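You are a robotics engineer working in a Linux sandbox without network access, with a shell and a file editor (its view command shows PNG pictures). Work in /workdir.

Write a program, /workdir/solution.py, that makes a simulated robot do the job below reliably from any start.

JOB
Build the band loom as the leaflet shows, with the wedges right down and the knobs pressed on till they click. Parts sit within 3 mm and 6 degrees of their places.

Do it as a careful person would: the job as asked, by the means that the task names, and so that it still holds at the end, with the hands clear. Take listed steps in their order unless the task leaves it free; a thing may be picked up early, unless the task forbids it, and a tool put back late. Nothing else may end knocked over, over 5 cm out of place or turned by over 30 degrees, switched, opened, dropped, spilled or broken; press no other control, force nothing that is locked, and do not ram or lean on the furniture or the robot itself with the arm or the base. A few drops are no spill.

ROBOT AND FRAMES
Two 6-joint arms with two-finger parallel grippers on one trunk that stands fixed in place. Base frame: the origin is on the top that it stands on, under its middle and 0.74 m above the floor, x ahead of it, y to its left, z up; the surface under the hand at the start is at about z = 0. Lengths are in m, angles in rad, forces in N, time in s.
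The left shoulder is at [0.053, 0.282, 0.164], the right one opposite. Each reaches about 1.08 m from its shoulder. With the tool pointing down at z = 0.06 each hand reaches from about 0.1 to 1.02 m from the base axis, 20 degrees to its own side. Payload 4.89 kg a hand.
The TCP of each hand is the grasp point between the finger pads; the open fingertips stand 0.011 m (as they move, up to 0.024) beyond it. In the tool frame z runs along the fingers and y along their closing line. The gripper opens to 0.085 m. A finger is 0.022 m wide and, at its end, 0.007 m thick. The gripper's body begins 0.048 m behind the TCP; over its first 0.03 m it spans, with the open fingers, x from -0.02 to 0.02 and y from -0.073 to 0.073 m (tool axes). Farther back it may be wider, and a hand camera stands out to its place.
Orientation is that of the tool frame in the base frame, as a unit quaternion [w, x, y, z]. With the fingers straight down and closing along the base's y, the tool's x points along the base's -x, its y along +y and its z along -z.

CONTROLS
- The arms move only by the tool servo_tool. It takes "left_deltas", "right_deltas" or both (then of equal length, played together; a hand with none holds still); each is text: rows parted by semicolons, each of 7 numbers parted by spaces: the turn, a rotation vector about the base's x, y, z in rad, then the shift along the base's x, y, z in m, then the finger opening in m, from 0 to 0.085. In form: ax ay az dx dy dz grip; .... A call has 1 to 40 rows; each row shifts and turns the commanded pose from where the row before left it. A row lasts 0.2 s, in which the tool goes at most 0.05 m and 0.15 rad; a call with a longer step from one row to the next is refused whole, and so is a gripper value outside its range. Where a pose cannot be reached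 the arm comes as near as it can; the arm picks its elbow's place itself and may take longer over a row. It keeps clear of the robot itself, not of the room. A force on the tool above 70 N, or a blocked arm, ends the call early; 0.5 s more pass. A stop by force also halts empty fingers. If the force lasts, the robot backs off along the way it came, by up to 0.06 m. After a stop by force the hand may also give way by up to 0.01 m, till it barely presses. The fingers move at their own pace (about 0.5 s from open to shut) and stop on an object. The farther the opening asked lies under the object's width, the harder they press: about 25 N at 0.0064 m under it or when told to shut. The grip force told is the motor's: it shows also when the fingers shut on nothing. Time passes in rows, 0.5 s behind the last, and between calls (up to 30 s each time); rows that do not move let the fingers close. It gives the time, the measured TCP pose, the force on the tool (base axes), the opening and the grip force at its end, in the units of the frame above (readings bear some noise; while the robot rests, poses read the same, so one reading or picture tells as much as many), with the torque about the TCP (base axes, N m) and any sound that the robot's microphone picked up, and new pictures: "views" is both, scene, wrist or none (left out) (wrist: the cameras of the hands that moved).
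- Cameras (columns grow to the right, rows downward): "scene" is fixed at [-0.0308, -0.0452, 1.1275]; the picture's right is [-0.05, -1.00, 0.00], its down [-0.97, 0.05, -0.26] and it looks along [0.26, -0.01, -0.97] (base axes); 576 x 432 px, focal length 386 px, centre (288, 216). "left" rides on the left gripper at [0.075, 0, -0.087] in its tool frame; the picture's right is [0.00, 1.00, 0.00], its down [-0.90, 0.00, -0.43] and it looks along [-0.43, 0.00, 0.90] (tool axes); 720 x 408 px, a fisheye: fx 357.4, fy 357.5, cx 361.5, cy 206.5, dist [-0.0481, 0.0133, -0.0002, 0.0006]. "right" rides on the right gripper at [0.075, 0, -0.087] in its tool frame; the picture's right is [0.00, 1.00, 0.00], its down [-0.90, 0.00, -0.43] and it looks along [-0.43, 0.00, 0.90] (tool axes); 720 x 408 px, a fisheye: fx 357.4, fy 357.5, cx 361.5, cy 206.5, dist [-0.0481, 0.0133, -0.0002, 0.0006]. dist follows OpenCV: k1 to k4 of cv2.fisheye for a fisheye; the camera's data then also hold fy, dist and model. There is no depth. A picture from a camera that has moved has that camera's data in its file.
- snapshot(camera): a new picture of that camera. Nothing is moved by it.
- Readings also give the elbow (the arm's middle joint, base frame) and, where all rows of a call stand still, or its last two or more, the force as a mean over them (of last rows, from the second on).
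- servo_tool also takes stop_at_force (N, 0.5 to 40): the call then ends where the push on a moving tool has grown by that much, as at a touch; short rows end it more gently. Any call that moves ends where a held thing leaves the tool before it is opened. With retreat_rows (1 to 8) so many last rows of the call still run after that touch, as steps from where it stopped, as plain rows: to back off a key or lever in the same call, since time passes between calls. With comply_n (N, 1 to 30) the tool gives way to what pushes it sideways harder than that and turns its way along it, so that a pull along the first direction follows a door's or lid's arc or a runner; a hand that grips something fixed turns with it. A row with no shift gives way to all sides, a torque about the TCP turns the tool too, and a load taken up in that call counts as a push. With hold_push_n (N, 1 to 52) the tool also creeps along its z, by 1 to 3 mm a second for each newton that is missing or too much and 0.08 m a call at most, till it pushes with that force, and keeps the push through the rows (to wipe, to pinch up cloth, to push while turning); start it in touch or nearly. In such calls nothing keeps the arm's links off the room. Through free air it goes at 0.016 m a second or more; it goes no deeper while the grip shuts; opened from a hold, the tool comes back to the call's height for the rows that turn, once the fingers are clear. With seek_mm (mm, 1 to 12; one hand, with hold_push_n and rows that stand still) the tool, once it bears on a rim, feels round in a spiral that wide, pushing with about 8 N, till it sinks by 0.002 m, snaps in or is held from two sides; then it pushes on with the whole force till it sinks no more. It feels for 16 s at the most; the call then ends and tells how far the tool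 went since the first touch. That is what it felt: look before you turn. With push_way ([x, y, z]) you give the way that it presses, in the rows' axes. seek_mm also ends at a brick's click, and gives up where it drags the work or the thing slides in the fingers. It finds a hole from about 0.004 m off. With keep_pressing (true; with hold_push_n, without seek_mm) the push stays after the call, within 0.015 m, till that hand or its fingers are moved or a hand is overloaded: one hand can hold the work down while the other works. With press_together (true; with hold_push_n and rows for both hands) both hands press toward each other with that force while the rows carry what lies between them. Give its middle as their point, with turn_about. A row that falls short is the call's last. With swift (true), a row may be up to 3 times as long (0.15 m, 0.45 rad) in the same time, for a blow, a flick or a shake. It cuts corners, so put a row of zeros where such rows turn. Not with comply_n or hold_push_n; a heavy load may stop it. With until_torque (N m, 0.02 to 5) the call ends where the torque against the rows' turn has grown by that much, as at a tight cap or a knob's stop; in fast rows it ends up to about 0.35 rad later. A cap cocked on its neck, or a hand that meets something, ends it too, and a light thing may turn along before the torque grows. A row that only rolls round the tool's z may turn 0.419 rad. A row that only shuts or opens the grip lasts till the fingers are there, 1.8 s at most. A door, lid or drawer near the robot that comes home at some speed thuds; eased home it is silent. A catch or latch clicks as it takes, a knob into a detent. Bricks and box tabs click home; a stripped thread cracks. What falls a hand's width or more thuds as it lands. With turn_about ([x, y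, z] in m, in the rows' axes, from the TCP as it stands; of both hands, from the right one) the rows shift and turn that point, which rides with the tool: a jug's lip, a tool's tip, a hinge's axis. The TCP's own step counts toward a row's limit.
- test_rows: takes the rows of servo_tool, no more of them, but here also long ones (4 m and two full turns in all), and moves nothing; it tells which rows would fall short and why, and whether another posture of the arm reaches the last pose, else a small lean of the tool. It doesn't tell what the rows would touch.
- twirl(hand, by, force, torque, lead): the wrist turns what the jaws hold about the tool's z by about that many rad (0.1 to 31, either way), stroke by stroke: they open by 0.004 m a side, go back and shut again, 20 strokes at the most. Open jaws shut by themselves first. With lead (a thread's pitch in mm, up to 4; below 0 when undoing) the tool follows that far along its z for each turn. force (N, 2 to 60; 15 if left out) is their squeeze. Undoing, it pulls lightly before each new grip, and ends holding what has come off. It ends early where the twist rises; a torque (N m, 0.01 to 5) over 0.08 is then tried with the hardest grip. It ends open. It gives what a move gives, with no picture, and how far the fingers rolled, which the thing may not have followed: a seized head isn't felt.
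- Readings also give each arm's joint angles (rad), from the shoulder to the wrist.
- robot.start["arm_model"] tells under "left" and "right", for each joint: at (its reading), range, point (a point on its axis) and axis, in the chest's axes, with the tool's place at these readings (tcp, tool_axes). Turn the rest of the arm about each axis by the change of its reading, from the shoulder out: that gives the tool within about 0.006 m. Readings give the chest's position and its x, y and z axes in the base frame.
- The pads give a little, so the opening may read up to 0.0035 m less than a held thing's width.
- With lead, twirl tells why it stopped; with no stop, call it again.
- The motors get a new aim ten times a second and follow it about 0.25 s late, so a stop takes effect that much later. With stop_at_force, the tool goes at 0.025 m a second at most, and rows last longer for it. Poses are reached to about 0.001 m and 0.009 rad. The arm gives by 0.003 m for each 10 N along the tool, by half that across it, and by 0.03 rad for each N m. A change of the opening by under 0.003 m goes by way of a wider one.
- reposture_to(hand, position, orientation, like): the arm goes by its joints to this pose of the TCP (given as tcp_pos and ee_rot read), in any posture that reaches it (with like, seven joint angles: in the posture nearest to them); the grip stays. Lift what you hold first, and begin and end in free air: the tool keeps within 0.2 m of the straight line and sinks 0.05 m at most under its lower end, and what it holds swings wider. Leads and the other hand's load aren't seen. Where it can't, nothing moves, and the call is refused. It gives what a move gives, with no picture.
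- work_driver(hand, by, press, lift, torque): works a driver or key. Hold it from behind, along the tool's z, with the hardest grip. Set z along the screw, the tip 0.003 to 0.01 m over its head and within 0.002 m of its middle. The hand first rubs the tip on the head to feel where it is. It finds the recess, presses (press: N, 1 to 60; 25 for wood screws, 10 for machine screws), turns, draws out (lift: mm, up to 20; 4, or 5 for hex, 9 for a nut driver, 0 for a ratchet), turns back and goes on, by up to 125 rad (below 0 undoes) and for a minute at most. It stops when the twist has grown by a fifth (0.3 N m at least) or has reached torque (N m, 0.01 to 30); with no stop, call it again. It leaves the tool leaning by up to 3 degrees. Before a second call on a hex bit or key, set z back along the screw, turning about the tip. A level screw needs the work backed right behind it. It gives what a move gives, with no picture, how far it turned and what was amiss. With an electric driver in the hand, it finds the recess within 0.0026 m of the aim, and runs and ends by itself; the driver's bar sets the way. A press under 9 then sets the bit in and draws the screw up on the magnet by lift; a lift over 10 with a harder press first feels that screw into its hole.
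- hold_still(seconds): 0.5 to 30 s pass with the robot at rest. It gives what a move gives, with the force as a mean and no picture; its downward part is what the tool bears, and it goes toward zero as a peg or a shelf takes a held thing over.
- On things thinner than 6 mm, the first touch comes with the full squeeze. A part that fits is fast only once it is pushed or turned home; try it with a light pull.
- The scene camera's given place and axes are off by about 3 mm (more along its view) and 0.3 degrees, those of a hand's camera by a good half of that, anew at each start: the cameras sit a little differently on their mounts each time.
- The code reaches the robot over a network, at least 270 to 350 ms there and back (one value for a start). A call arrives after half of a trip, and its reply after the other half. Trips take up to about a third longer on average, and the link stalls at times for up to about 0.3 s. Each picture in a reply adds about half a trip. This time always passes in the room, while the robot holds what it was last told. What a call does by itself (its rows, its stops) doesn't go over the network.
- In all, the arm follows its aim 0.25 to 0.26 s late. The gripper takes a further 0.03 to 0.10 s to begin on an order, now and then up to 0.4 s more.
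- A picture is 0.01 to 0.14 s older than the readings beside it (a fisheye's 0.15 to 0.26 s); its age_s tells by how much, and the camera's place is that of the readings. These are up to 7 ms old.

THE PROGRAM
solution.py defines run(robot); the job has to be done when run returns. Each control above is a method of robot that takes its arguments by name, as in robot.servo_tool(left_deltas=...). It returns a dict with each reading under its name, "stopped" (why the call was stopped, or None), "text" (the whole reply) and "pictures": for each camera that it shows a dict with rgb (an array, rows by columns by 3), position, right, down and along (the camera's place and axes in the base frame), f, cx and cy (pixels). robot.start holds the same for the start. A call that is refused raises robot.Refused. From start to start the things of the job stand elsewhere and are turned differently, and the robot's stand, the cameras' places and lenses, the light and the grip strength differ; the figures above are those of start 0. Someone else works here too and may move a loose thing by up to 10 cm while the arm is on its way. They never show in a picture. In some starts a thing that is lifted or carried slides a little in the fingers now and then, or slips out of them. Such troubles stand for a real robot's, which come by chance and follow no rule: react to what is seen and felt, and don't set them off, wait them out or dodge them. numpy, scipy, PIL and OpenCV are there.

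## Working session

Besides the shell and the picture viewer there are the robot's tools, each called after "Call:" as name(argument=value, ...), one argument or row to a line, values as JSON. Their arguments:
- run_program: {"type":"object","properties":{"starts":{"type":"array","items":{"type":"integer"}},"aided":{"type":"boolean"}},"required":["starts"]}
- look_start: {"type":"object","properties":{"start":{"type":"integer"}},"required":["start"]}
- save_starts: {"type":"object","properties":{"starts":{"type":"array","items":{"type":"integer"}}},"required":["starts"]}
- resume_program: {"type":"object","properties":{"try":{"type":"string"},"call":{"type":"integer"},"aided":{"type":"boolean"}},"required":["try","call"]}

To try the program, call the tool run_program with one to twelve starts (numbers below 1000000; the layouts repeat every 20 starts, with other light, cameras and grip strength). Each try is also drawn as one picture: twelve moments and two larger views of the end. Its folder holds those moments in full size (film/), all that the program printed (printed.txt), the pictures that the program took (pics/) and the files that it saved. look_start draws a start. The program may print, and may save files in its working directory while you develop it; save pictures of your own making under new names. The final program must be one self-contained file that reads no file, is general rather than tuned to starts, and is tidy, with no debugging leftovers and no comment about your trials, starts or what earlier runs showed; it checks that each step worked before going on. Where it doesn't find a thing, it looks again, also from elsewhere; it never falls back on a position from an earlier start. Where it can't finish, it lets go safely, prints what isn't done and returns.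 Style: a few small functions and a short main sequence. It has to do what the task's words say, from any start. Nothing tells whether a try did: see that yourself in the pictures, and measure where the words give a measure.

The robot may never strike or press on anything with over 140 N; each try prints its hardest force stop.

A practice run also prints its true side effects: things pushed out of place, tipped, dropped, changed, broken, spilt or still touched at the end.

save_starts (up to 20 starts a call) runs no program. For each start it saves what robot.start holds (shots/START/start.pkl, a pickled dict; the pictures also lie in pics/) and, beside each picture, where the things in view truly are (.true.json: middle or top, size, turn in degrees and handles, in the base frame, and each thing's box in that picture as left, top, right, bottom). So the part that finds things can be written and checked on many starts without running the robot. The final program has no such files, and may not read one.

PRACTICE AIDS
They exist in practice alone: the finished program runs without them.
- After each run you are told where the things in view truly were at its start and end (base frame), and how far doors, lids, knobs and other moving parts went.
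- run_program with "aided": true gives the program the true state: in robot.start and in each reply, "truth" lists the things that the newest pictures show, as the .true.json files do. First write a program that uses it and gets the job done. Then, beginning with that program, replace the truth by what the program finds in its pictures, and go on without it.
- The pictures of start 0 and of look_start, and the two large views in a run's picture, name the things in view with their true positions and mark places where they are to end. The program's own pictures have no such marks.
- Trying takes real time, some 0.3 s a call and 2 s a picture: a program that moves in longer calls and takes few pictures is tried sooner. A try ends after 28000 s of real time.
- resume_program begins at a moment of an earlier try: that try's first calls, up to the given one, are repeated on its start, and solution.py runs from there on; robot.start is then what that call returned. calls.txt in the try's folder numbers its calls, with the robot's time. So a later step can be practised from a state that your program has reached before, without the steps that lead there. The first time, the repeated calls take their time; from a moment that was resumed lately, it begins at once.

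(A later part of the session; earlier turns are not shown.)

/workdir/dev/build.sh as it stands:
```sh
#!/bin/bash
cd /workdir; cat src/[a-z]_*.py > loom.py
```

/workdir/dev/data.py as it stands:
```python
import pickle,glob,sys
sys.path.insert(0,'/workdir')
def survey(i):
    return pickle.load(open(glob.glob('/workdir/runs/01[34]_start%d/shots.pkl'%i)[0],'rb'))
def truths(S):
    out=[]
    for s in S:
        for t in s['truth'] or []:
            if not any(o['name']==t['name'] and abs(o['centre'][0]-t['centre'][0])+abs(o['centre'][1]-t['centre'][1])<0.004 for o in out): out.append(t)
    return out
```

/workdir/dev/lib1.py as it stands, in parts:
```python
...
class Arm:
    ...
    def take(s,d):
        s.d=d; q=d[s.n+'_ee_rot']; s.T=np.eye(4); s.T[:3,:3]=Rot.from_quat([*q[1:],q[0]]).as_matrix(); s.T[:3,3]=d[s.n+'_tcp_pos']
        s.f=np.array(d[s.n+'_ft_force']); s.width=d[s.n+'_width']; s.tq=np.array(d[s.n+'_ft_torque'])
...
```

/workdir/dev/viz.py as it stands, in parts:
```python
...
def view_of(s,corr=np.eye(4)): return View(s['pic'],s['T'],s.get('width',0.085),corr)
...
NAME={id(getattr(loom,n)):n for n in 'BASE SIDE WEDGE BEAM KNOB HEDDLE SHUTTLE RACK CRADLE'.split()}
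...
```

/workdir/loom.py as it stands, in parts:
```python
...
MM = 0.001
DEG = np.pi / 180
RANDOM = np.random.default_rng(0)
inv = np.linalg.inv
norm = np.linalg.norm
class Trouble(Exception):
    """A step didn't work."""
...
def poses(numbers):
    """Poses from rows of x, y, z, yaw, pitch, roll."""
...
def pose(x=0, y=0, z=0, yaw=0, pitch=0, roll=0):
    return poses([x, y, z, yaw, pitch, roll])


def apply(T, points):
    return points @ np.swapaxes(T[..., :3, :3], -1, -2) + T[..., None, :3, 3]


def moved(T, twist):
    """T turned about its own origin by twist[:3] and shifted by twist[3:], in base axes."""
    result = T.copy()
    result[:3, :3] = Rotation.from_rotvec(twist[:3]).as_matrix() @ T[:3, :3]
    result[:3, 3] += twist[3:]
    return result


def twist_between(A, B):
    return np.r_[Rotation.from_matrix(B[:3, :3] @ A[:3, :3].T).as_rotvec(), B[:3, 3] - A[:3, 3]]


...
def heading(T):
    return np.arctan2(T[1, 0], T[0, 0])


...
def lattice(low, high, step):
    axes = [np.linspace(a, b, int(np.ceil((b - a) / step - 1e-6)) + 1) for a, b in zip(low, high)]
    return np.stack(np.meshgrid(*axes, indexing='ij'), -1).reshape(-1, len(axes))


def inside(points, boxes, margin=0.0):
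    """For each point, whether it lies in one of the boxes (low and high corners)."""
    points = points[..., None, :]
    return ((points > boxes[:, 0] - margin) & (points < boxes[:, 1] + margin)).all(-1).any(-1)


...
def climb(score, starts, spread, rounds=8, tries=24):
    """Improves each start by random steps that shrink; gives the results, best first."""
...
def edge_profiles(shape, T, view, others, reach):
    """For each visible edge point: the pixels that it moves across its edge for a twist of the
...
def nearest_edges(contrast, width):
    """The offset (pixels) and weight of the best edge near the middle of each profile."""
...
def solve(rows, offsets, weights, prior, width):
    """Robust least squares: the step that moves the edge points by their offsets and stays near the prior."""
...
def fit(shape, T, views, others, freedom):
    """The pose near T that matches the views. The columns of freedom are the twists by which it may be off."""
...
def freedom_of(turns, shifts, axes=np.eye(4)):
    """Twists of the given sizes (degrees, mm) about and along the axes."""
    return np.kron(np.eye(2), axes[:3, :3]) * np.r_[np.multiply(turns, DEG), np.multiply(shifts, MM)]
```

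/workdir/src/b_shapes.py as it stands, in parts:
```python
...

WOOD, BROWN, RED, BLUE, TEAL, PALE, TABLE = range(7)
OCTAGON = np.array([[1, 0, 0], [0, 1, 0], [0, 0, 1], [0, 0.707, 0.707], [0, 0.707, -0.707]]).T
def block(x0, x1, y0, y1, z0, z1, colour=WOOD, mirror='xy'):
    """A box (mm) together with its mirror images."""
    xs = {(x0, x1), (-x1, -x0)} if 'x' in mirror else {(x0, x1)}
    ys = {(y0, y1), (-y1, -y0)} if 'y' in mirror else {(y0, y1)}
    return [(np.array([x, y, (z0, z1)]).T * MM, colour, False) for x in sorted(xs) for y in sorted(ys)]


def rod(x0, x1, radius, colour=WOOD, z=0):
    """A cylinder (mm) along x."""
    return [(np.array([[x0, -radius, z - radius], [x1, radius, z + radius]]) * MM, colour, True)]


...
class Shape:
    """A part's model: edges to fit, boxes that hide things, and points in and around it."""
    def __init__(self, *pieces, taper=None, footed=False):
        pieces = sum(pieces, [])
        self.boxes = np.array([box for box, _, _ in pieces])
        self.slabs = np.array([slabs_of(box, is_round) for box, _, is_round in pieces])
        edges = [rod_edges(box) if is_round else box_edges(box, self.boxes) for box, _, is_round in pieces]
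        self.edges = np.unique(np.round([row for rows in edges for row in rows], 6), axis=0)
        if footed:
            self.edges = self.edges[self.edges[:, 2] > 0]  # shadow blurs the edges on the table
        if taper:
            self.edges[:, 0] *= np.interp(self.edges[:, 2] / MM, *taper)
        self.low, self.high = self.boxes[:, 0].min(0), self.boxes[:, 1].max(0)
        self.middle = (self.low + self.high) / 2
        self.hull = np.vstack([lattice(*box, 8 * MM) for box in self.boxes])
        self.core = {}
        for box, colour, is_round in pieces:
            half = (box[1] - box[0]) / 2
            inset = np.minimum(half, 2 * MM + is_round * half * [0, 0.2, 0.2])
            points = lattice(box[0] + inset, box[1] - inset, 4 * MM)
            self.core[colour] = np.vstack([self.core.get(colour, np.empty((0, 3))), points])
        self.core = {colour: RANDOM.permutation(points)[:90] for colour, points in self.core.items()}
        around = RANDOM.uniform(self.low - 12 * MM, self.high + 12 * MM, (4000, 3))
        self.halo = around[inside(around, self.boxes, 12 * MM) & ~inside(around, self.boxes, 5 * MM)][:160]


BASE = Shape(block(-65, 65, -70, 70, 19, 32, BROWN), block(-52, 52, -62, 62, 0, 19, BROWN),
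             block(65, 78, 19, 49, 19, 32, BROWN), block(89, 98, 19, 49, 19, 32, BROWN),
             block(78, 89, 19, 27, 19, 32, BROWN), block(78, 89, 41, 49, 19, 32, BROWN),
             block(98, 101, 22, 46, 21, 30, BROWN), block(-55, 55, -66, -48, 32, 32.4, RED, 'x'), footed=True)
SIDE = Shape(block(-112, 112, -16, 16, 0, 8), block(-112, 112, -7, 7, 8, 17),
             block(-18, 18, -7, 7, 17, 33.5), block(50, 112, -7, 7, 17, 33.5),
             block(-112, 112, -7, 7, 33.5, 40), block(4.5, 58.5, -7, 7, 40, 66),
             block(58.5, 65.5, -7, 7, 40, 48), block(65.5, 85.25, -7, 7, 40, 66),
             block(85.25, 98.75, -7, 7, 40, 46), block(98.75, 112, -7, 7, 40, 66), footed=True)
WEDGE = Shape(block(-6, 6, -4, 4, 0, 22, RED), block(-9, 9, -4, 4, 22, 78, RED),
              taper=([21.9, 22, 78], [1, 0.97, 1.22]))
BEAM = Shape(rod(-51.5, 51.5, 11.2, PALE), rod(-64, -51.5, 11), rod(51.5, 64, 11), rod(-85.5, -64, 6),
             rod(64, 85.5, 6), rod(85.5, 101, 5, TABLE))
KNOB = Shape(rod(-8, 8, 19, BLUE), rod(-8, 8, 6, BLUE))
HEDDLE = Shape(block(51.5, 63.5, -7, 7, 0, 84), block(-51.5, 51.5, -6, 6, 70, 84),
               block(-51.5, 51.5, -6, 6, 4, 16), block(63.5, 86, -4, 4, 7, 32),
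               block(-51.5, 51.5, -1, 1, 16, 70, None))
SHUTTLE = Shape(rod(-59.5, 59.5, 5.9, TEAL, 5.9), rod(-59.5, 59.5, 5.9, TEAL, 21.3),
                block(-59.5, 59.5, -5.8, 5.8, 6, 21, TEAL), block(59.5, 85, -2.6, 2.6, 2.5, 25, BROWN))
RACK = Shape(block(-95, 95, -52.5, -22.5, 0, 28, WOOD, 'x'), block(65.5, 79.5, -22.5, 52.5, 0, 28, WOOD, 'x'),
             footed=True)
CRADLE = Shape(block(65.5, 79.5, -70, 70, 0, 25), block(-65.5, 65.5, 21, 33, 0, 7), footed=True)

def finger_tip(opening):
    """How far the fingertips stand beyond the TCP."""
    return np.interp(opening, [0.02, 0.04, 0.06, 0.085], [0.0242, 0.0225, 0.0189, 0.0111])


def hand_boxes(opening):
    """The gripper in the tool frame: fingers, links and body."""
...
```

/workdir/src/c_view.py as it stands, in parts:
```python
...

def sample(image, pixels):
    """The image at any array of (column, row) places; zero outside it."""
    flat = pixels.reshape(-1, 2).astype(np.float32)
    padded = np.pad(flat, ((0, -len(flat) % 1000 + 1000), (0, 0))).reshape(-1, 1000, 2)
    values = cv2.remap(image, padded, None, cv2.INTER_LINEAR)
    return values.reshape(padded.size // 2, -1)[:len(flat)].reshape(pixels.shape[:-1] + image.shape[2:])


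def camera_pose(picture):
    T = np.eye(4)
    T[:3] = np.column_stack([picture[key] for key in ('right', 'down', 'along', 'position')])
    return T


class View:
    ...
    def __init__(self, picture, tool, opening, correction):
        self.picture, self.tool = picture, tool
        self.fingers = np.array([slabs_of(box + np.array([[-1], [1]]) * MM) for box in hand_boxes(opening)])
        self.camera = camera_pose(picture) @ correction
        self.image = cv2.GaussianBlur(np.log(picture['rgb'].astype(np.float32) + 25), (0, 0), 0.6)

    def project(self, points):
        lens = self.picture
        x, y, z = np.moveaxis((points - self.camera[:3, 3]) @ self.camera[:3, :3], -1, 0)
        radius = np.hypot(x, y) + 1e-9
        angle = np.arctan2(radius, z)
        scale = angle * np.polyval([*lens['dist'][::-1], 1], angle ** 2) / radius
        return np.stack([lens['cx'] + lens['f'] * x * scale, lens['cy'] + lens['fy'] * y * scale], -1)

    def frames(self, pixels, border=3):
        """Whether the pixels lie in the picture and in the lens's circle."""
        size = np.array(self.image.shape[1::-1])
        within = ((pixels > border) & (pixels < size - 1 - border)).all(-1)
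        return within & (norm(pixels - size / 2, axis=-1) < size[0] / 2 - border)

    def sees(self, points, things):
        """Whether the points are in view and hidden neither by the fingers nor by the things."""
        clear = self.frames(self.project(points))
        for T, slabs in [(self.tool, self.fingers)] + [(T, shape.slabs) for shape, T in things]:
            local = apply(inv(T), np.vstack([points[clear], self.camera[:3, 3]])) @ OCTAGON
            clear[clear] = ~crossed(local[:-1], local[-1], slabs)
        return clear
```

View /workdir/a.png

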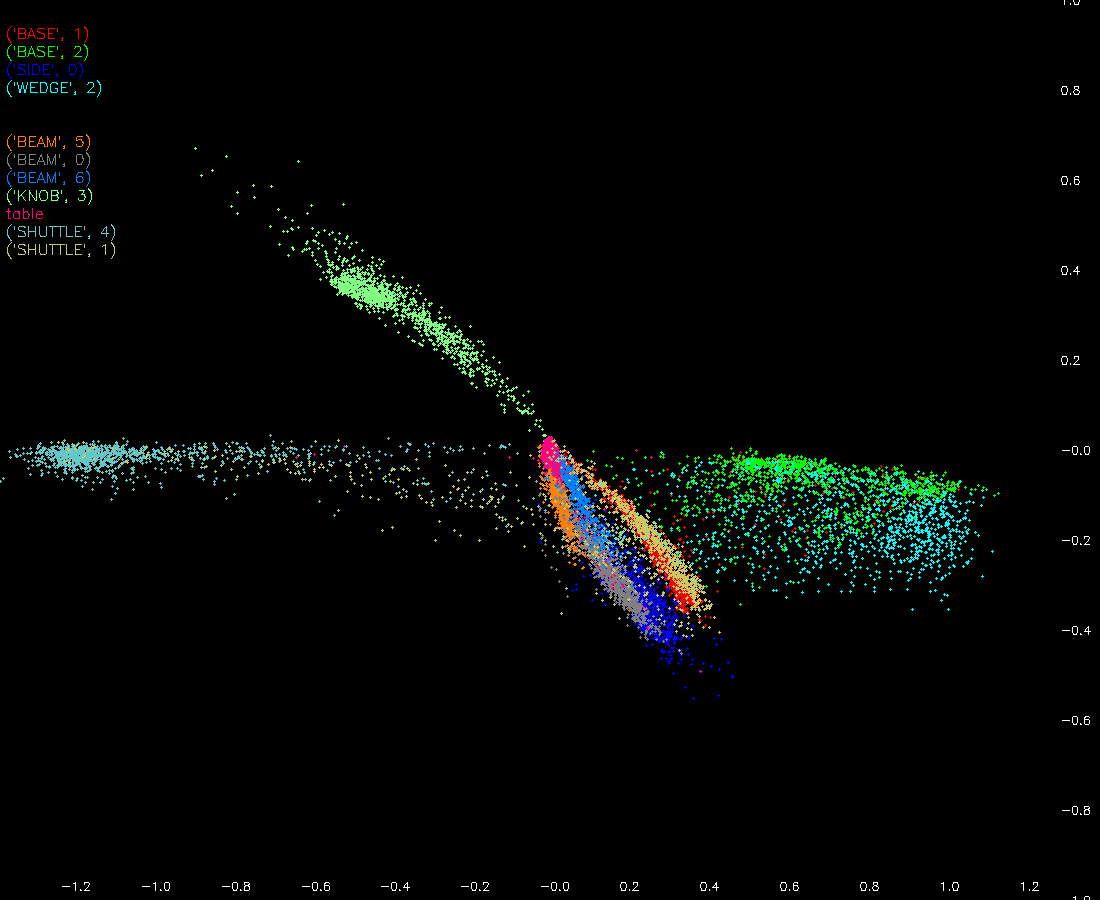

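```bash
cd /workdir; python3 - <<'E'
p='src/b_shapes.py'; s=open(p).read()
s=s.replace("WOOD, BROWN, RED, BLUE, TEAL, PALE, TABLE = range(7)","WOOD, BROWN, RED, BLUE, TEAL, PALE, WHITE, TABLE = range(8)")
s=s.replace("rod(85.5, 101, 5, TABLE)","rod(85.5, 101, 5, None)")
s=s.replace("RANDOM.permutation(points)[:90] for colour, points in self.core.items()}","RANDOM.permutation(points)[:90] for colour, points in self.core.items()\n                     if colour is not None}")
s=s.replace("\n\n\ndef finger_tip","\nLEAFLET = Shape(block(0, 326, -210, 210, -3, 0, WHITE, ''))\n\n\ndef finger_tip")
open(p,'w').write(s)
p='src/c_view.py'; s=open(p).read()
s=s.replace("self.picture, self.tool = picture, tool","self.picture, self.tool, self.opening = picture, tool, opening")
s=s.rstrip()+'''

    def colours(self):
        """How much each pixel looks like each colour, with the table's grey as the white balance."""
        light = np.log(cv2.GaussianBlur(self.picture['rgb'].astype(np.float32), (0, 0), 0.8) + 10)
        tone = light - light[..., 1:2] * np.float32([1, 0, 1])
        grey = np.float32([0, 0, 0])
        for tolerance in (0.12, 0.05):
            upper = tone[:240, 100:-100].reshape(-1, 3)
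            grey = np.median(upper[norm((upper - grey)[:, ::2], axis=1) < tolerance], 0)
        red, bright, blue = np.moveaxis(tone - grey, -1, 0)
        hue, strength = np.arctan2(blue, red) / DEG, np.hypot(red, blue)
        layers = [np.exp(-(((hue - middle + 180) % 360 - 180) / spread) ** 4) * ramp(strength, least)
                  for middle, spread, least in HUES]
        layers[PALE] *= ramp(bright + 1, 1, 0.2)
        neutral = 1 - ramp(strength, 0.08)
        white = ramp(bright + 1, 1.15, 0.08)
        return np.dstack(layers + [neutral * white, neutral * (1 - white) * ramp(bright + 2, 1, 0.1)])

    def open_pixels(self):
        """1 where the picture shows something other than the fingers."""
        grid = np.dstack(np.meshgrid(*map(np.arange, self.image.shape[1::-1])))
        mask = self.frames(grid).astype(np.float32)
        for box in hand_boxes(self.opening):
            outline = self.project(apply(self.tool, lattice(box[0] - 2 * MM, box[1] + 2 * MM, 10 * MM)))
            cv2.fillConvexPoly(mask, cv2.convexHull(outline.astype(np.int32)), 0)
        return mask


'''
s=s.replace('''def camera_pose''','''def ramp(value, middle, half_width=None):
    return np.clip(0.5 + (value - middle) / (2 * half_width if half_width else middle), 0, 1)


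def camera_pose''')
s=s.replace('''def sample(image''','''# Hue, its spread (degrees) and the least strength of WOOD, BROWN, RED, BLUE, TEAL and PALE.
HUES = [(-60, 17, 0.09), (-38, 12, 0.08), (-8, 17, 0.3), (142, 20, 0.13), (182, 18, 0.3), (-80, 17, 0.05)]


def sample(image''')
open(p,'w').write(s)
E
cat > src/e_search.py <<'E'
# ---------------------------------------------------------------- finding things anywhere on the table

LOW, HIGH = np.array([0.0, -0.92, 0.0]), np.array([0.66, 0.68, 0.108])  # the space that is searched
VOXEL = 4 * MM
LEAFLET_SLOPE = 54 * DEG


class Volume:
    """For each point over the table, how well all the views agree on each colour there."""

    def __init__(self, views):
        self.size = np.rint((HIGH - LOW) / VOXEL).astype(int) + 1
        self.points = (np.indices(self.size).reshape(3, -1).T * VOXEL + LOW).astype(np.float32)
        total, count = np.zeros((len(self.points), TABLE + 1), np.float32), np.zeros(len(self.points), np.float32)
        for view in views:
            pixels = view.project(self.points)
            seen = sample(view.open_pixels(), pixels) > 0.99
            colours = np.log(view.colours() + 0.1).astype(np.float32)
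            total[seen] += np.hstack([sample(half, pixels[seen]) for half in np.dsplit(colours, 2)])
            count += seen
        self.values = (np.exp(total / np.maximum(count, 1)[:, None]) - 0.1).T * np.minimum(count / 2, 1)

    def at(self, colour, points):
        index = np.rint((points - LOW) / VOXEL).astype(int)
        within = ((index >= 0) & (index < self.size)).all(-1)
        return self.values[colour][np.ravel_multi_index(np.moveaxis(index, -1, 0), self.size, 'clip')] * within

    def erase(self, shape, T):
        """Takes out what a known thing accounts for."""
        near = np.flatnonzero(norm(self.points - T[:3, 3].astype(np.float32), axis=1) < norm(shape.high - shape.low))
        self.values[:TABLE, near[inside(apply(inv(T), self.points[near]), shape.boxes, 5 * MM)]] = 0

    def match(self, shape, T):
        """For each pose, how well the colours fill the shape and keep out of the space around it."""
        core = [self.at(colour, apply(T, points)).mean(-1) for colour, points in shape.core.items()]
        main = next(iter(shape.core))
        halo = self.at(main, apply(T, shape.halo)).mean(-1)
        return (core[0] + np.mean(core, 0)) / 2 - 0.7 * halo

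    def proposals(self, shape, rests, count):
        """Likely poses of the shape: lying as one of the rests (z, pitch, roll) or, with none, in any way."""
        colour, points = next(iter(shape.core.items()))
        weights = self.values[colour].astype(float) ** 4 + 1e-12
        tries = 12000
        numbers = np.zeros((tries, 6))
        numbers[:, 3:] = Rotation.random(tries, RANDOM).as_euler('ZYX')
        if rests:
            numbers[:, [2, 4, 5]] = RANDOM.choice(rests, tries)
            anchors = apply(poses(numbers), RANDOM.choice(points, tries)[:, None])[:, 0]
            weights *= self.points[:, 2] < anchors[:, 2].max() + VOXEL
            weights *= self.points[:, 2] > np.percentile(anchors[:, 2], 70) - VOXEL
        else:
            anchors = apply(poses(numbers), RANDOM.choice(points, tries)[:, None])[:, 0]
        free = 2 if rests else 3
        numbers[:, :free] = (RANDOM.choice(self.points, tries, p=weights / weights.sum()) - anchors)[:, :free]

        def score(rows):
            return np.concatenate([self.match(shape, poses(some)) for some in np.array_split(rows, 8)])

        spread = np.array([8 * MM, 8 * MM, 6 * MM, 0.15, 0.2, 0.3]) * ([1, 1, 0, 1, 0, 0] if rests else 1)
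        best = climb(score, distinct(numbers[np.argsort(-score(numbers))], shape, 15 * MM, 40), spread, 9, 30)
        return poses(distinct(best, shape, 8 * MM, count))


def distinct(numbers, shape, apart, count):
    """The first rows of poses that put the shape in different places."""
    marks = apply(poses(numbers), np.array([shape.low, shape.high]))
    kept = [0]
    for index in range(1, min(len(numbers), 1500)):
        if len(kept) < count and norm(marks[kept] - marks[index], axis=-1).max(1).min() > apart:
            kept.append(index)
    return numbers[kept]


def search(shape, rests, volume, views, others):
    """The best fit of the shape anywhere in the volume, and how well it matches in colour."""
    freedom = freedom_of([0, 0, 3], [4, 4, 0.5]) if rests else freedom_of([5, 5, 5], [3, 3, 3])
    best, best_score = None, -np.inf
    proposals = volume.proposals(shape, rests, 6 if rests else 12)
    for T, match in zip(proposals, volume.match(shape, proposals)):
        if match > 0.5 * best_score:
            nearest = sorted(views, key=lambda view: norm(view.camera[:3, 3] - T[:3, 3]))
            found = fit(shape, T, nearest[:5], others, freedom)
            score = volume.match(shape, found.pose) + 2 * found.quality
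            if score > best_score:
                best, best_score = found, score
    return best, volume.match(shape, best.pose)


E
sed -i 's/if match > 0.5 \* best_score:/if match > 0.5 * volume.match(shape, proposals[0]):/' src/e_search.py
dev/build.sh; cat > dev/t_find.py <<'E'
from viz import *
import time
ORDER=[(BASE,[(0,0,0)],1),(KNOB,[(8*MM,np.pi/2,0)],2),(SHUTTLE,[(0,0,0),(9.5*MM,0,0)],1),(WEDGE,[(6*MM,0,0)],4),(SIDE,[(0,0,0)],2),(HEDDLE,[(8*MM,0,0)],1),(RACK,[(0,0,0)],1),(BEAM,[(20*MM,0,0),(11*MM,0,0)],2),(CRADLE,[(0,0,0)],1)]
for i in map(int,sys.argv[1:]):
    S=survey(i); tt=[t for t in map(truth_pose,truths(S)) if t]; V=[view_of(s) for s in S]
    t=time.time(); vol=Volume(V); t1=time.time()-t; known=[]; out=[]
    for s,rests,n in ORDER:
        for k in range(n):
            f,m=search(s,rests,vol,V,known); known.append((s,f.pose)); vol.erase(s,f.pose)
            c=[T for o,T in tt if o is s]; e='-'
            if c:
                T=min(c,key=lambda T:norm(T[:3,3]-f.pose[:3,3])); d=norm(T[:3,3]-f.pose[:3,3])*1000
                a=(heading(T)-heading(f.pose))/DEG; p=360 if s in(BASE,BEAM,RACK) else 180; a=0 if s is KNOB else abs((a+p/2)%p-p/2)
                e='' if d<4 and a<4 else '!!%.0f/%.0f'%(d,a)
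            out.append('%s%s %d,%d'%(NAME[id(s)][:2],e,m*100,f.quality*100))
    print(i,' '.join(out),'%.0f %.0fs'%(t1,time.time()-t),flush=True)
E
export OMP_NUM_THREADS=1; (python3 dev/t_find.py 0 1 2 3 4 5 6 7 8 9 > o1.txt 2>&1 & python3 dev/t_find.py 10 11 12 13 14 15 16 17 18 19 > o2.txt 2>&1; wait); cat o1.txt o2.txt
```

```text
0 BA 69,49 KN 93,49 KN 91,48 SH 87,60 WE!!1/7 68,52 WE 64,54 WE!!1/7 61,52 WE 63,52 SI 74,60 SI 73,47 HE 52,50 RA- 55,25 BE 42,51 BE!!711/91 35,29 CR- 67,58 6 53s
1 BA 61,63 KN 90,68 KN 93,65 SH 72,65 WE 74,56 WE 74,51 WE 74,53 WE 75,53 SI 77,66 SI 69,69 HE!!79/20 41,32 RA!!161/23 53,27 BE 65,57 BE 59,56 CR!!4/0 47,73 6 52s
2 BA 66,58 KN 92,64 KN 91,48 SH 87,65 WE!!1/20 75,48 WE!!1/16 65,56 WE!!1/12 74,49 WE!!1/17 74,47 SI 74,61 SI!!4/0 72,58 HE!!134/15 44,33 RA!!222/10 57,23 BE 60,50 BE!!3/180 54,52 CR!!4/0 65,64 5 57s
3 BA 65,52 KN 82,56 KN 82,56 SH 70,50 WE!!1/6 66,50 WE!!2/5 65,49 WE!!1/7 57,53 WE!!2/6 60,49 SI 68,60 SI 78,54 HE 45,46 RA!!244/0 53,26 BE 66,47 BE 69,44 CR!!4/1 62,60 5 58s
4 BA 64,55 KN 91,59 KN 91,57 SH!!4/0 86,61 WE!!3/11 64,49 WE!!4/15 66,51 WE!!5/41 64,42 WE!!5/20 65,40 SI 69,61 SI 73,58 HE 50,50 RA!!212/12 59,26 BE 74,54 BE 65,50 CR!!6/0 71,60 5 53s
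5 BA 64,61 KN 92,62 KN 89,63 SH!!4/0 84,67 WE 64,57 WE!!2/10 74,52 WE 72,52 WE 67,55 SI 75,66 SI 76,61 HE!!145/22 50,28 RA!!208/23 57,22 BE 55,49 BE 45,46 CR 47,71 5 52s
6 BA!!4/0 68,60 KN!!5/0 91,66 KN!!5/0 89,62 SH!!6/0 83,62 WE!!4/4 78,56 WE!!4/5 74,57 WE!!4/4 71,54 WE!!4/32 55,54 SI!!5/0 75,60 SI!!4/0 66,58 HE 58,59 RA- 57,26 BE 62,54 BE 61,51 CR- 74,69 4 56s
7 BA!!5/0 64,54 KN!!6/0 91,55 KN!!5/0 91,52 SH!!7/0 88,59 WE!!3/19 67,47 WE!!4/11 67,42 WE!!3/13 69,44 WE!!4/18 64,49 SI!!5/0 68,55 SI!!4/0 68,52 HE!!202/76 57,38 RA!!195/9 57,29 BE!!6/1 69,42 BE!!6/0 63,44 CR!!6/0 58,64 5 56s
8 BA 65,51 KN 92,60 KN 92,59 SH!!4/0 79,71 WE 72,56 WE 64,53 WE 65,52 WE!!3/6 59,52 SI!!5/0 72,59 SI 57,58 HE 61,55 RA- 54,27 BE 49,55 BE!!5/0 41,51 CR- 70,73 5 56s
9 BA!!4/0 66,61 KN!!4/0 92,71 KN!!5/0 92,70 SH!!4/0 86,64 WE!!3/13 73,54 WE!!3/11 73,53 WE!!3/7 73,51 WE!!3/10 67,47 SI 76,70 SI 73,65 HE 59,57 RA- 56,43 BE 50,56 BE!!739/2 33,33 CR- 56,26 4 54s
10 BA 63,64 KN 92,69 KN 91,68 SH 87,66 WE 70,58 WE!!4/8 74,55 WE!!3/10 71,54 WE 68,56 SI 72,72 SI 73,65 HE!!168/20 40,33 RA!!244/20 56,26 BE 63,55 BE 63,54 CR 56,72 6 54s
11 BA 66,61 KN 91,66 KN 91,61 SH 71,63 WE 73,52 WE!!2/14 73,50 WE!!2/18 68,42 WE!!2/9 68,46 SI 74,65 SI 74,63 HE 55,51 RA!!201/19 53,31 BE 70,53 BE 73,48 CR!!4/0 63,74 6 52s
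12 BA 63,54 KN 87,46 KN 87,45 SH 82,61 WE!!4/14 65,45 WE!!4/14 61,41 WE!!5/6 63,48 WE!!5/8 61,47 SI 70,52 SI 76,39 HE!!159/9 45,28 RA!!190/4 56,25 BE 54,42 BE 53,42 CR!!791/12 49,21 4 57s
13 BA!!5/0 61,52 KN!!5/0 90,60 KN!!4/0 90,60 SH 87,61 WE!!4/6 77,58 WE!!5/4 70,54 WE!!3/5 66,51 WE!!4/7 73,47 SI 75,49 SI!!4/0 72,50 HE!!241/86 56,34 RA- 58,24 BE 62,50 BE 59,45 CR- 74,65 5 58s
14 BA 51,53 KN 89,52 KN 90,50 SH 85,67 WE!!1/6 70,51 WE!!2/5 65,53 WE 61,51 WE!!1/8 63,47 SI 82,61 SI 62,53 HE 61,52 RA- 57,26 BE 73,53 BE 64,53 CR- 72,75 5 50s
15 BA 61,54 KN 89,51 KN 91,48 SH 81,52 WE!!1/10 65,46 WE!!2/16 62,53 WE!!0/13 70,43 WE 64,43 SI 64,54 SI 75,46 HE!!324/56 55,33 RA!!236/15 57,34 BE 56,44 BE 51,45 CR 63,57 5 57s
16 BA 64,62 KN 92,59 KN 89,61 SH 73,60 WE!!2/11 70,51 WE!!1/17 70,50 WE!!1/16 74,51 WE!!2/26 68,49 SI 75,60 SI 60,64 HE 38,57 RA!!249/25 57,26 BE 55,58 BE 58,57 CR- 55,27 5 59s
17 BA 66,57 KN 92,56 KN 90,51 SH!!4/0 83,55 WE!!3/6 71,51 WE 69,50 WE 69,49 WE!!3/6 62,45 SI!!4/1 76,55 SI 69,55 HE 52,48 RA!!175/19 55,30 BE!!4/0 77,52 BE 76,49 CR!!6/0 67,63 5 57s
18 BA 62,63 KN 92,67 KN 91,58 SH 85,59 WE!!1/5 61,58 WE!!1/5 63,53 WE 53,62 WE 54,54 SI 64,61 SI 48,69 HE 26,55 RA!!218/29 41,23 BE!!74/91 28,35 BE!!649/177 29,28 CR!!729/7 46,21 5 54s
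19 BA!!4/0 64,62 KN!!5/0 90,60 KN!!4/0 88,54 SH 85,64 WE!!4/10 73,51 WE!!4/11 74,51 WE!!3/19 71,53 WE!!3/20 68,48 SI!!5/0 69,67 SI!!5/0 77,57 HE!!600/75 52,32 RA- 54,27 BE 72,51 BE 67,53 CR- 60,65 5 57s
```

```bash
cd /workdir; cat > src/e_search.py <<'E'
# ---------------------------------------------------------------- finding things anywhere on the table

LOW, HIGH = np.array([0.0, -0.92, -0.005]), np.array([0.64, 0.68, 0.095])  # the space that is searched
GOOD_FIT = 0.42


class Volume:
    """For each point over the table, how well all the views agree on each colour there."""

    def __init__(self, views, voxel=5 * MM):
        self.views, self.voxel, self.size = views, voxel, np.rint((HIGH - LOW) / voxel).astype(int) + 1
        self.points = (np.indices(self.size).reshape(3, -1).T * voxel + LOW).astype(np.float32)
        total, count = np.zeros((len(self.points), 8), np.float32), np.zeros(len(self.points), np.float32)
        for view in views:
            pixels = view.project(self.points)
            seen = np.flatnonzero(sample(view.open_pixels(), pixels) > 0.99)
            layers = np.log(view.colours() + 0.1).astype(np.float32)
            total[seen] += np.hstack([sample(half.copy(), pixels[seen]) for half in np.dsplit(layers, 2)])
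            count[seen] += 1
        inner = ((self.points > LOW + voxel / 2) & (self.points < HIGH - voxel / 2)).all(1)
        agreed = np.exp(total.T / np.maximum(count, 1)) - 0.1
        self.values = np.ascontiguousarray(agreed * np.minimum(count / 2, 1) * inner)

    def mean_at(self, colour, T, points):
        scaled = ((T[:, :3] - np.c_[np.zeros((3, 3)), LOW - self.voxel / 2]) / self.voxel).astype(np.float32)
        index = (scaled.reshape(-1, 4) @ np.c_[points, np.ones(len(points))].T.astype(np.float32)).astype(np.int32)
        x, y, z = (np.clip(index[axis::3], 0, self.size[axis] - 1) for axis in range(3))
        return self.values[colour].take((x * self.size[1] + y) * self.size[2] + z).mean(1)

    def erase(self, shape, T):
        """Takes out what a known thing accounts for."""
        corners = apply(T, lattice(shape.low - 5 * MM, shape.high + 5 * MM, 1))
        near = np.flatnonzero(inside(self.points, np.array([[corners.min(0), corners.max(0)]], np.float32)))
        self.values[:, near[inside(apply(inv(T), self.points[near]), shape.boxes, 4 * MM)]] = 0

    def match(self, shape, T, every=1):
        """For each pose, how well the colours fill the shape and keep out of the space around it."""
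        core = [self.mean_at(colour, T, points[::every]) for colour, points in shape.core.items()]
        return (core[0] + np.mean(core, 0)) / 2 - 0.8 * self.mean_at(shape.colour, T, shape.halo[::every])

    def proposals(self, shape, rests, count, tries=12000):
        """Likely poses of the shape: lying as one of the rests (z, pitch, roll) or, with none, in any way."""
        numbers = np.c_[np.zeros((tries, 3)), Rotation.random(tries, RANDOM).as_euler('ZYX')]
        free = np.array([1, 1, 0, 1, 0, 0] if rests else [1] * 6)
        if rests:
            numbers[:, free == 0] = RANDOM.choice(rests, tries)
        anchors = apply(poses(numbers), RANDOM.choice(shape.core[shape.colour], tries)[:, None])[:, 0]
        weights = self.values[shape.colour].astype(float) ** 4 + 1e-12
        if rests:
            weights *= np.abs(self.points[:, 2] - min(np.percentile(anchors[:, 2], 80), 0.08)) < self.voxel
        cells = self.points[RANDOM.choice(len(weights), tries, p=weights / weights.sum())]
        numbers[:, :3] += (cells - anchors) * free[:3]
        starts = distinct(numbers[np.argsort(-self.match(shape, poses(numbers), 3))], shape, 20 * MM, 30)
        spread = np.array([8 * MM, 8 * MM, 6 * MM, 0.15, 0.2, 0.3]) * free
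        best = climb(lambda rows: self.match(shape, poses(rows)), starts, spread, 8, 16 if rests else 40)
        return poses(distinct(best, shape, 10 * MM, count))


def distinct(numbers, shape, apart, count):
    """The first rows of poses that put the shape in different places."""
    marks = apply(poses(numbers[:2000]), np.array([shape.low, shape.high]))
    kept, left = [], np.ones(len(marks), bool)
    while left.any() and len(kept) < count:
        kept.append(left.argmax())
        left &= norm(marks - marks[kept[-1]], axis=-1).max(1) > apart
    return numbers[kept]


def best_fit(shape, candidates, volume, others, freedom):
    """Fits each candidate to the nearest views; gives the one that matches best in edges and colour."""
    fits = []
    for T in candidates:
        nearest = sorted(volume.views, key=lambda view: norm(view.camera[:3, 3] - T[:3, 3]))
        fits.append(fit(shape, T, nearest[:4], others, freedom))
    match = volume.match(shape, np.array([found.pose for found in fits]))
    best = np.argmax(match + [2 * found.quality for found in fits])
    return fits[best]._replace(quality=fits[best].quality * ramp(match[best], 0.15, 0.1))


def search(shape, rests, volume, others, hints=()):
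    """The best fit of the shape at one of the hints or else anywhere in the volume."""
    freedom = freedom_of([0, 0, 3], [4, 4, 0.5]) if rests else freedom_of([5, 5, 5], [3, 3, 3])
    if len(hints):
        found = best_fit(shape, hints, volume, others, freedom)
        if found.quality > GOOD_FIT:
            return found
    candidates = volume.proposals(shape, rests, 4 if rests else 10)
    match = volume.match(shape, candidates)
    candidates = candidates[match >= match[0] - 0.2]
    if shape is BEAM:  # only its edges tell which end has the stub
        candidates = np.concatenate([candidates, candidates @ pose(yaw=np.pi)])
    return best_fit(shape, candidates, volume, others, freedom)


def calibrate(T, views):
    """Corrects where each hand's camera sits, from views (by hand) of the base at about T.
    Gives the base's pose and the corrections."""
    base_freedom, camera_freedom = freedom_of([0, 0, 3], [5, 5, 0.1]), freedom_of([0.2] * 3, [2] * 3)
    system = []
    for index, seen in enumerate(views.values()):
        for view in seen:
            alone = fit(BASE, T, [view], [], freedom_of([0.5, 0.5, 1], [4, 4, 3]))
            if alone.quality < 0.3:
                continue
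            rows, contrast = edge_profiles(BASE, alone.pose, view, [], 3)
            offsets, weights = nearest_edges(contrast, 1.0)
            turn, arm = view.camera[:3, :3], T[:3, 3] - view.camera[:3, 3]
            carried = np.block([[turn, np.zeros((3, 3))], [np.cross(turn.T, arm).T, turn]])
            columns = np.zeros((len(rows), 18))
            columns[:, :6] = rows @ base_freedom
            columns[:, 6 + 6 * index:12 + 6 * index] = -rows @ carried @ camera_freedom
            system.append(np.c_[columns, offsets + rows @ twist_between(T, alone.pose), weights / 4])
    if len(system) < 4:
        raise Trouble('the base was not seen well enough to set the cameras')
    system = np.vstack(system)
    step = np.zeros(18)
    for width in (20, 3, 1):
        step += solve(system[:, :18], system[:, 18] - system[:, :18] @ step, system[:, 19], -step, width)
    corrections = [moved(np.eye(4), camera_freedom @ step[6 + 6 * index:12 + 6 * index]) for index in range(2)]
    return moved(T, base_freedom @ step[:6]), dict(zip(views, corrections))


E
python3 - <<'E'
p='/workdir/src/b_shapes.py'; s=open(p).read()
s=s.replace("        self.core = {}\n","        self.colour, self.core = pieces[0][1], {}\n")
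open(p,'w').write(s)
p='/workdir/src/c_view.py'; s=open(p).read()
s=s.replace('''        x, y, z = np.moveaxis((points - self.camera[:3, 3]) @ self.camera[:3, :3], -1, 0)
''','''        camera = self.camera.astype(points.dtype)
        x, y, z = np.moveaxis((points - camera[:3, 3]) @ camera[:3, :3], -1, 0)
''')
s=s.replace("np.polyval([*lens['dist'][::-1], 1], angle ** 2)","np.polyval(np.r_[lens['dist'][::-1], 1].astype(points.dtype), angle ** 2)")
s=s.replace('''        layers[PALE] *= ramp(bright + 1, 1, 0.2)
''','')
s=s.replace('''        return np.dstack(layers + [''','''        layers[PALE] = np.maximum(layers[PALE] * ramp(bright, 0, 0.2), neutral * white)
        return np.dstack(layers + [''')
s=s.replace("white = ramp(bright + 1, 1.15, 0.08)","white = ramp(bright, 0.15, 0.08)").replace("ramp(bright + 2, 1, 0.1)","ramp(bright, -1, 0.1)")
s=s.replace("        for T, slabs in [(self.tool, self.fingers)] + [(T, shape.slabs) for shape, T in things]:\n","        near = [(T, shape.slabs) for shape, T in things if norm(T[:2, 3] - points[0, :2]) < 0.3]\n        for T, slabs in [(self.tool, self.fingers)] + near:\n")
open(p,'w').write(s)
E
dev/build.sh; cat > dev/t_find.py <<'E'
from viz import *
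import time
def rack_hints(K):
    P=np.array([T[:3,3] for s,T in K if s is WEDGE]); d=np.linalg.svd(P-P.mean(0))[2][0]; a=np.arctan2(d[1],d[0])
    return [pose(*P.mean(0)[:2],0,a+k)@pose(y=0.0375) for k in (0,np.pi)]
of=lambda K,S:[T for s,T in K if s is S]
no=lambda K:[]
ORDER=[(KNOB,[(8*MM,np.pi/2,0)],2,no),(SHUTTLE,[(0,0,0),(9.5*MM,0,0)],1,no),(WEDGE,[(6*MM,0,0)],4,no),(SIDE,[(0,0,0)],2,no),(RACK,[(0,0,0)],1,rack_hints),(HEDDLE,[(8*MM,0,0)],1,lambda K:[of(K,RACK)[0]@pose(0,0.0325,0.008)]),(BEAM,[(20.5*MM,0,0),(11*MM,0,0)],2,no),(CRADLE,[(0,0,0)],1,lambda K:[pose(*T[:2,3],0,heading(T)) for T in of(K,BEAM)])]
for i in map(int,sys.argv[1:]):
    S=survey(i); tt=[t for t in map(truth_pose,truths(S)) if t]; V=[view_of(s) for s in S]
    t=time.time(); f=search(BASE,[(0,0,0)],Volume(V,8*MM),[])
    B,corr=calibrate(f.pose,{h:[v for v,s in zip(V,S) if s['hand']==h] for h in('left','right')})
    V=[view_of(s,corr[s['hand']]) for s in S]
    vol=Volume(V); t1=time.time()-t; known=[(BASE,B)]; out=['B %.1f'%(norm(B[:3,3]-of(tt,BASE)[0][:3,3])*1000)]; vol.erase(BASE,B)
    for s,rests,n,h in ORDER:
        for k in range(n):
            f=search(s,rests,vol,known,h(known)); m=vol.match(s,f.pose[None])[0]; known.append((s,f.pose)); vol.erase(s,f.pose)
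            c=of(tt,s); e='-'
            if c:
                T=min(c,key=lambda T:norm(T[:3,3]-f.pose[:3,3])); d=norm(T[:3,3]-f.pose[:3,3])*1000
                a=(heading(T)-heading(f.pose))/DEG; p=360 if s in(BASE,BEAM,RACK) else 180; a=0 if s is KNOB else abs((a+p/2)%p-p/2)
                e='' if d<5 and a<(20 if s is WEDGE else 4) else '!!%.0f/%.0f'%(d,a)
            out.append('%s%s %d,%d'%(NAME[id(s)][:2],e,m*100,f.quality*100))
    print(i,' '.join(out),'%.0f %.0fs'%(t1,time.time()-t),flush=True)
E
export OMP_NUM_THREADS=1; (python3 dev/t_find.py 0 1 2 3 4 5 6 7 8 9 > o1.txt 2>&1 & python3 dev/t_find.py 10 11 12 13 14 15 16 17 18 19 > o2.txt 2>&1; wait); cat o1.txt o2.txt
```

```text
0 B 2.3 KN 92,63 KN 90,59 SH 87,71 WE 70,57 WE 73,50 WE 65,53 WE 68,49 SI 71,66 SI 70,65 RA- 36,69 HE 48,54 BE 56,55 BE 47,54 CR- 61,74 8 23s
1 B 2.0 KN 90,66 KN 87,68 SH 71,65 WE 73,58 WE 71,59 WE 73,56 WE 68,54 SI 65,74 SI 73,65 RA 34,71 HE 35,63 BE 67,54 BE 63,56 CR!!5/0 55,72 8 23s
2 B 3.7 KN 90,66 KN 90,61 SH 86,66 WE!!2/21 75,50 WE 71,55 WE 72,51 WE 62,48 SI 71,69 SI 69,69 RA 41,57 HE 34,54 BE 72,53 BE 71,53 CR 62,68 8 22s
3 B 2.5 KN 82,60 KN 81,59 SH 70,59 WE 66,51 WE 63,56 WE 64,53 WE 67,50 SI 65,63 SI 74,58 RA 37,61 HE 35,49 BE 66,51 BE 70,45 CR 56,70 6 21s
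4 B 3.4 KN 89,62 KN 90,65 SH 84,63 WE 67,54 WE 66,48 WE 64,51 WE 62,50 SI 64,68 SI 68,59 RA 45,65 HE 43,52 BE 69,51 BE 61,50 CR 69,65 8 19s
5 B 2.2 KN 91,65 KN 89,65 SH 82,70 WE 69,58 WE 70,53 WE 72,57 WE 65,50 SI 71,68 SI 73,64 RA 38,68 HE 24,52 BE 63,52 BE 68,49 CR 40,75 6 21s
6 B 4.6 KN!!5/0 90,72 KN 88,68 SH!!5/0 84,67 WE 75,62 WE 69,60 WE 73,57 WE!!3/21 65,47 SI 71,67 SI 63,68 RA- 47,75 HE 50,58 BE 59,54 BE 58,51 CR- 70,78 8 23s
7 B 3.7 KN 86,68 KN 88,65 SH 87,71 WE 68,55 WE 72,52 WE 69,57 WE 70,49 SI 64,67 SI 63,65 RA 39,69 HE 28,57 BE 71,53 BE 64,55 CR 55,76 9 25s
8 B 2.3 KN 90,69 KN 89,68 SH 80,73 WE 59,61 WE 59,61 WE 63,57 WE 69,52 SI 68,65 SI 55,70 RA- 46,65 HE 49,53 BE 45,54 BE 40,51 CR- 68,77 8 23s
9 B 3.7 KN 90,72 KN 90,68 SH 86,64 WE 71,56 WE 74,55 WE 71,54 WE!!2/36 57,35 SI 73,72 SI 69,70 RA- 41,71 HE 53,59 BE 62,60 BE!!860/126 45,19 CR- 73,76 8 22s
10 B 1.8 KN 86,74 KN 88,68 SH 88,68 WE 69,62 WE 67,60 WE 71,56 WE 65,59 SI 69,75 SI 70,69 RA 34,73 HE 26,66 BE 72,53 BE 67,54 CR 56,74 8 23s
11 B 3.0 KN 90,64 KN 88,64 SH 69,66 WE 69,55 WE 70,55 WE 69,52 WE 64,49 SI 68,68 SI 70,61 RA 40,70 HE 48,56 BE 69,55 BE 72,52 CR 63,71 8 24s
12 B 1.6 KN 91,66 KN 89,62 SH 88,73 WE 73,53 WE 71,56 WE 65,50 WE 72,45 SI 76,61 SI 70,64 RA 31,64 HE 28,50 BE 73,49 BE 67,49 CR 44,75 8 22s
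13 B 4.0 KN 89,61 KN 86,67 SH 86,66 WE 72,56 WE 69,60 WE 71,50 WE 69,55 SI 68,64 SI 69,59 RA- 38,65 HE 42,53 BE 65,55 BE 61,50 CR- 69,74 6 19s
14 B 1.4 KN 87,70 KN 88,68 SH 82,69 WE 64,63 WE 71,60 WE 69,60 WE 70,55 SI 79,66 SI!!26/0 50,44 RA- 47,72 HE 47,60 BE 71,56 BE 62,55 CR- 65,79 7 17s
15 B 2.3 KN 89,67 KN 88,61 SH 86,70 WE 70,60 WE 66,60 WE 64,62 WE 66,55 SI 73,65 SI!!28/0 56,42 RA 42,69 HE 35,57 BE 66,50 BE 70,47 CR 65,73 6 21s
16 B 1.9 KN 90,66 KN 87,68 SH 72,65 WE 74,53 WE 73,59 WE 73,48 WE!!2/30 69,46 SI 74,65 SI 53,69 RA 31,63 HE 32,60 BE 60,56 BE 64,53 CR- 45,74 8 23s
17 B 3.3 KN 88,62 KN 89,56 SH 83,69 WE 65,52 WE 66,52 WE 66,45 WE 63,48 SI 67,59 SI 72,55 RA 40,66 HE 45,52 BE 77,52 BE 74,49 CR!!6/0 60,69 9 25s
18 B 0.9 KN 90,67 KN 90,65 SH 84,73 WE 57,58 WE 61,50 WE 51,53 WE 48,66 SI 62,66 SI 47,68 RA!!200/153 28,31 HE 24,54 BE!!380/90 37,33 BE 35,56 CR 22,63 8 27s
19 B 2.6 KN 89,66 KN 88,68 SH 84,66 WE 74,51 WE 68,60 WE 63,55 WE 69,52 SI 66,72 SI 75,61 RA- 32,68 HE 30,59 BE 74,52 BE 71,51 CR- 63,73 8 22s
```

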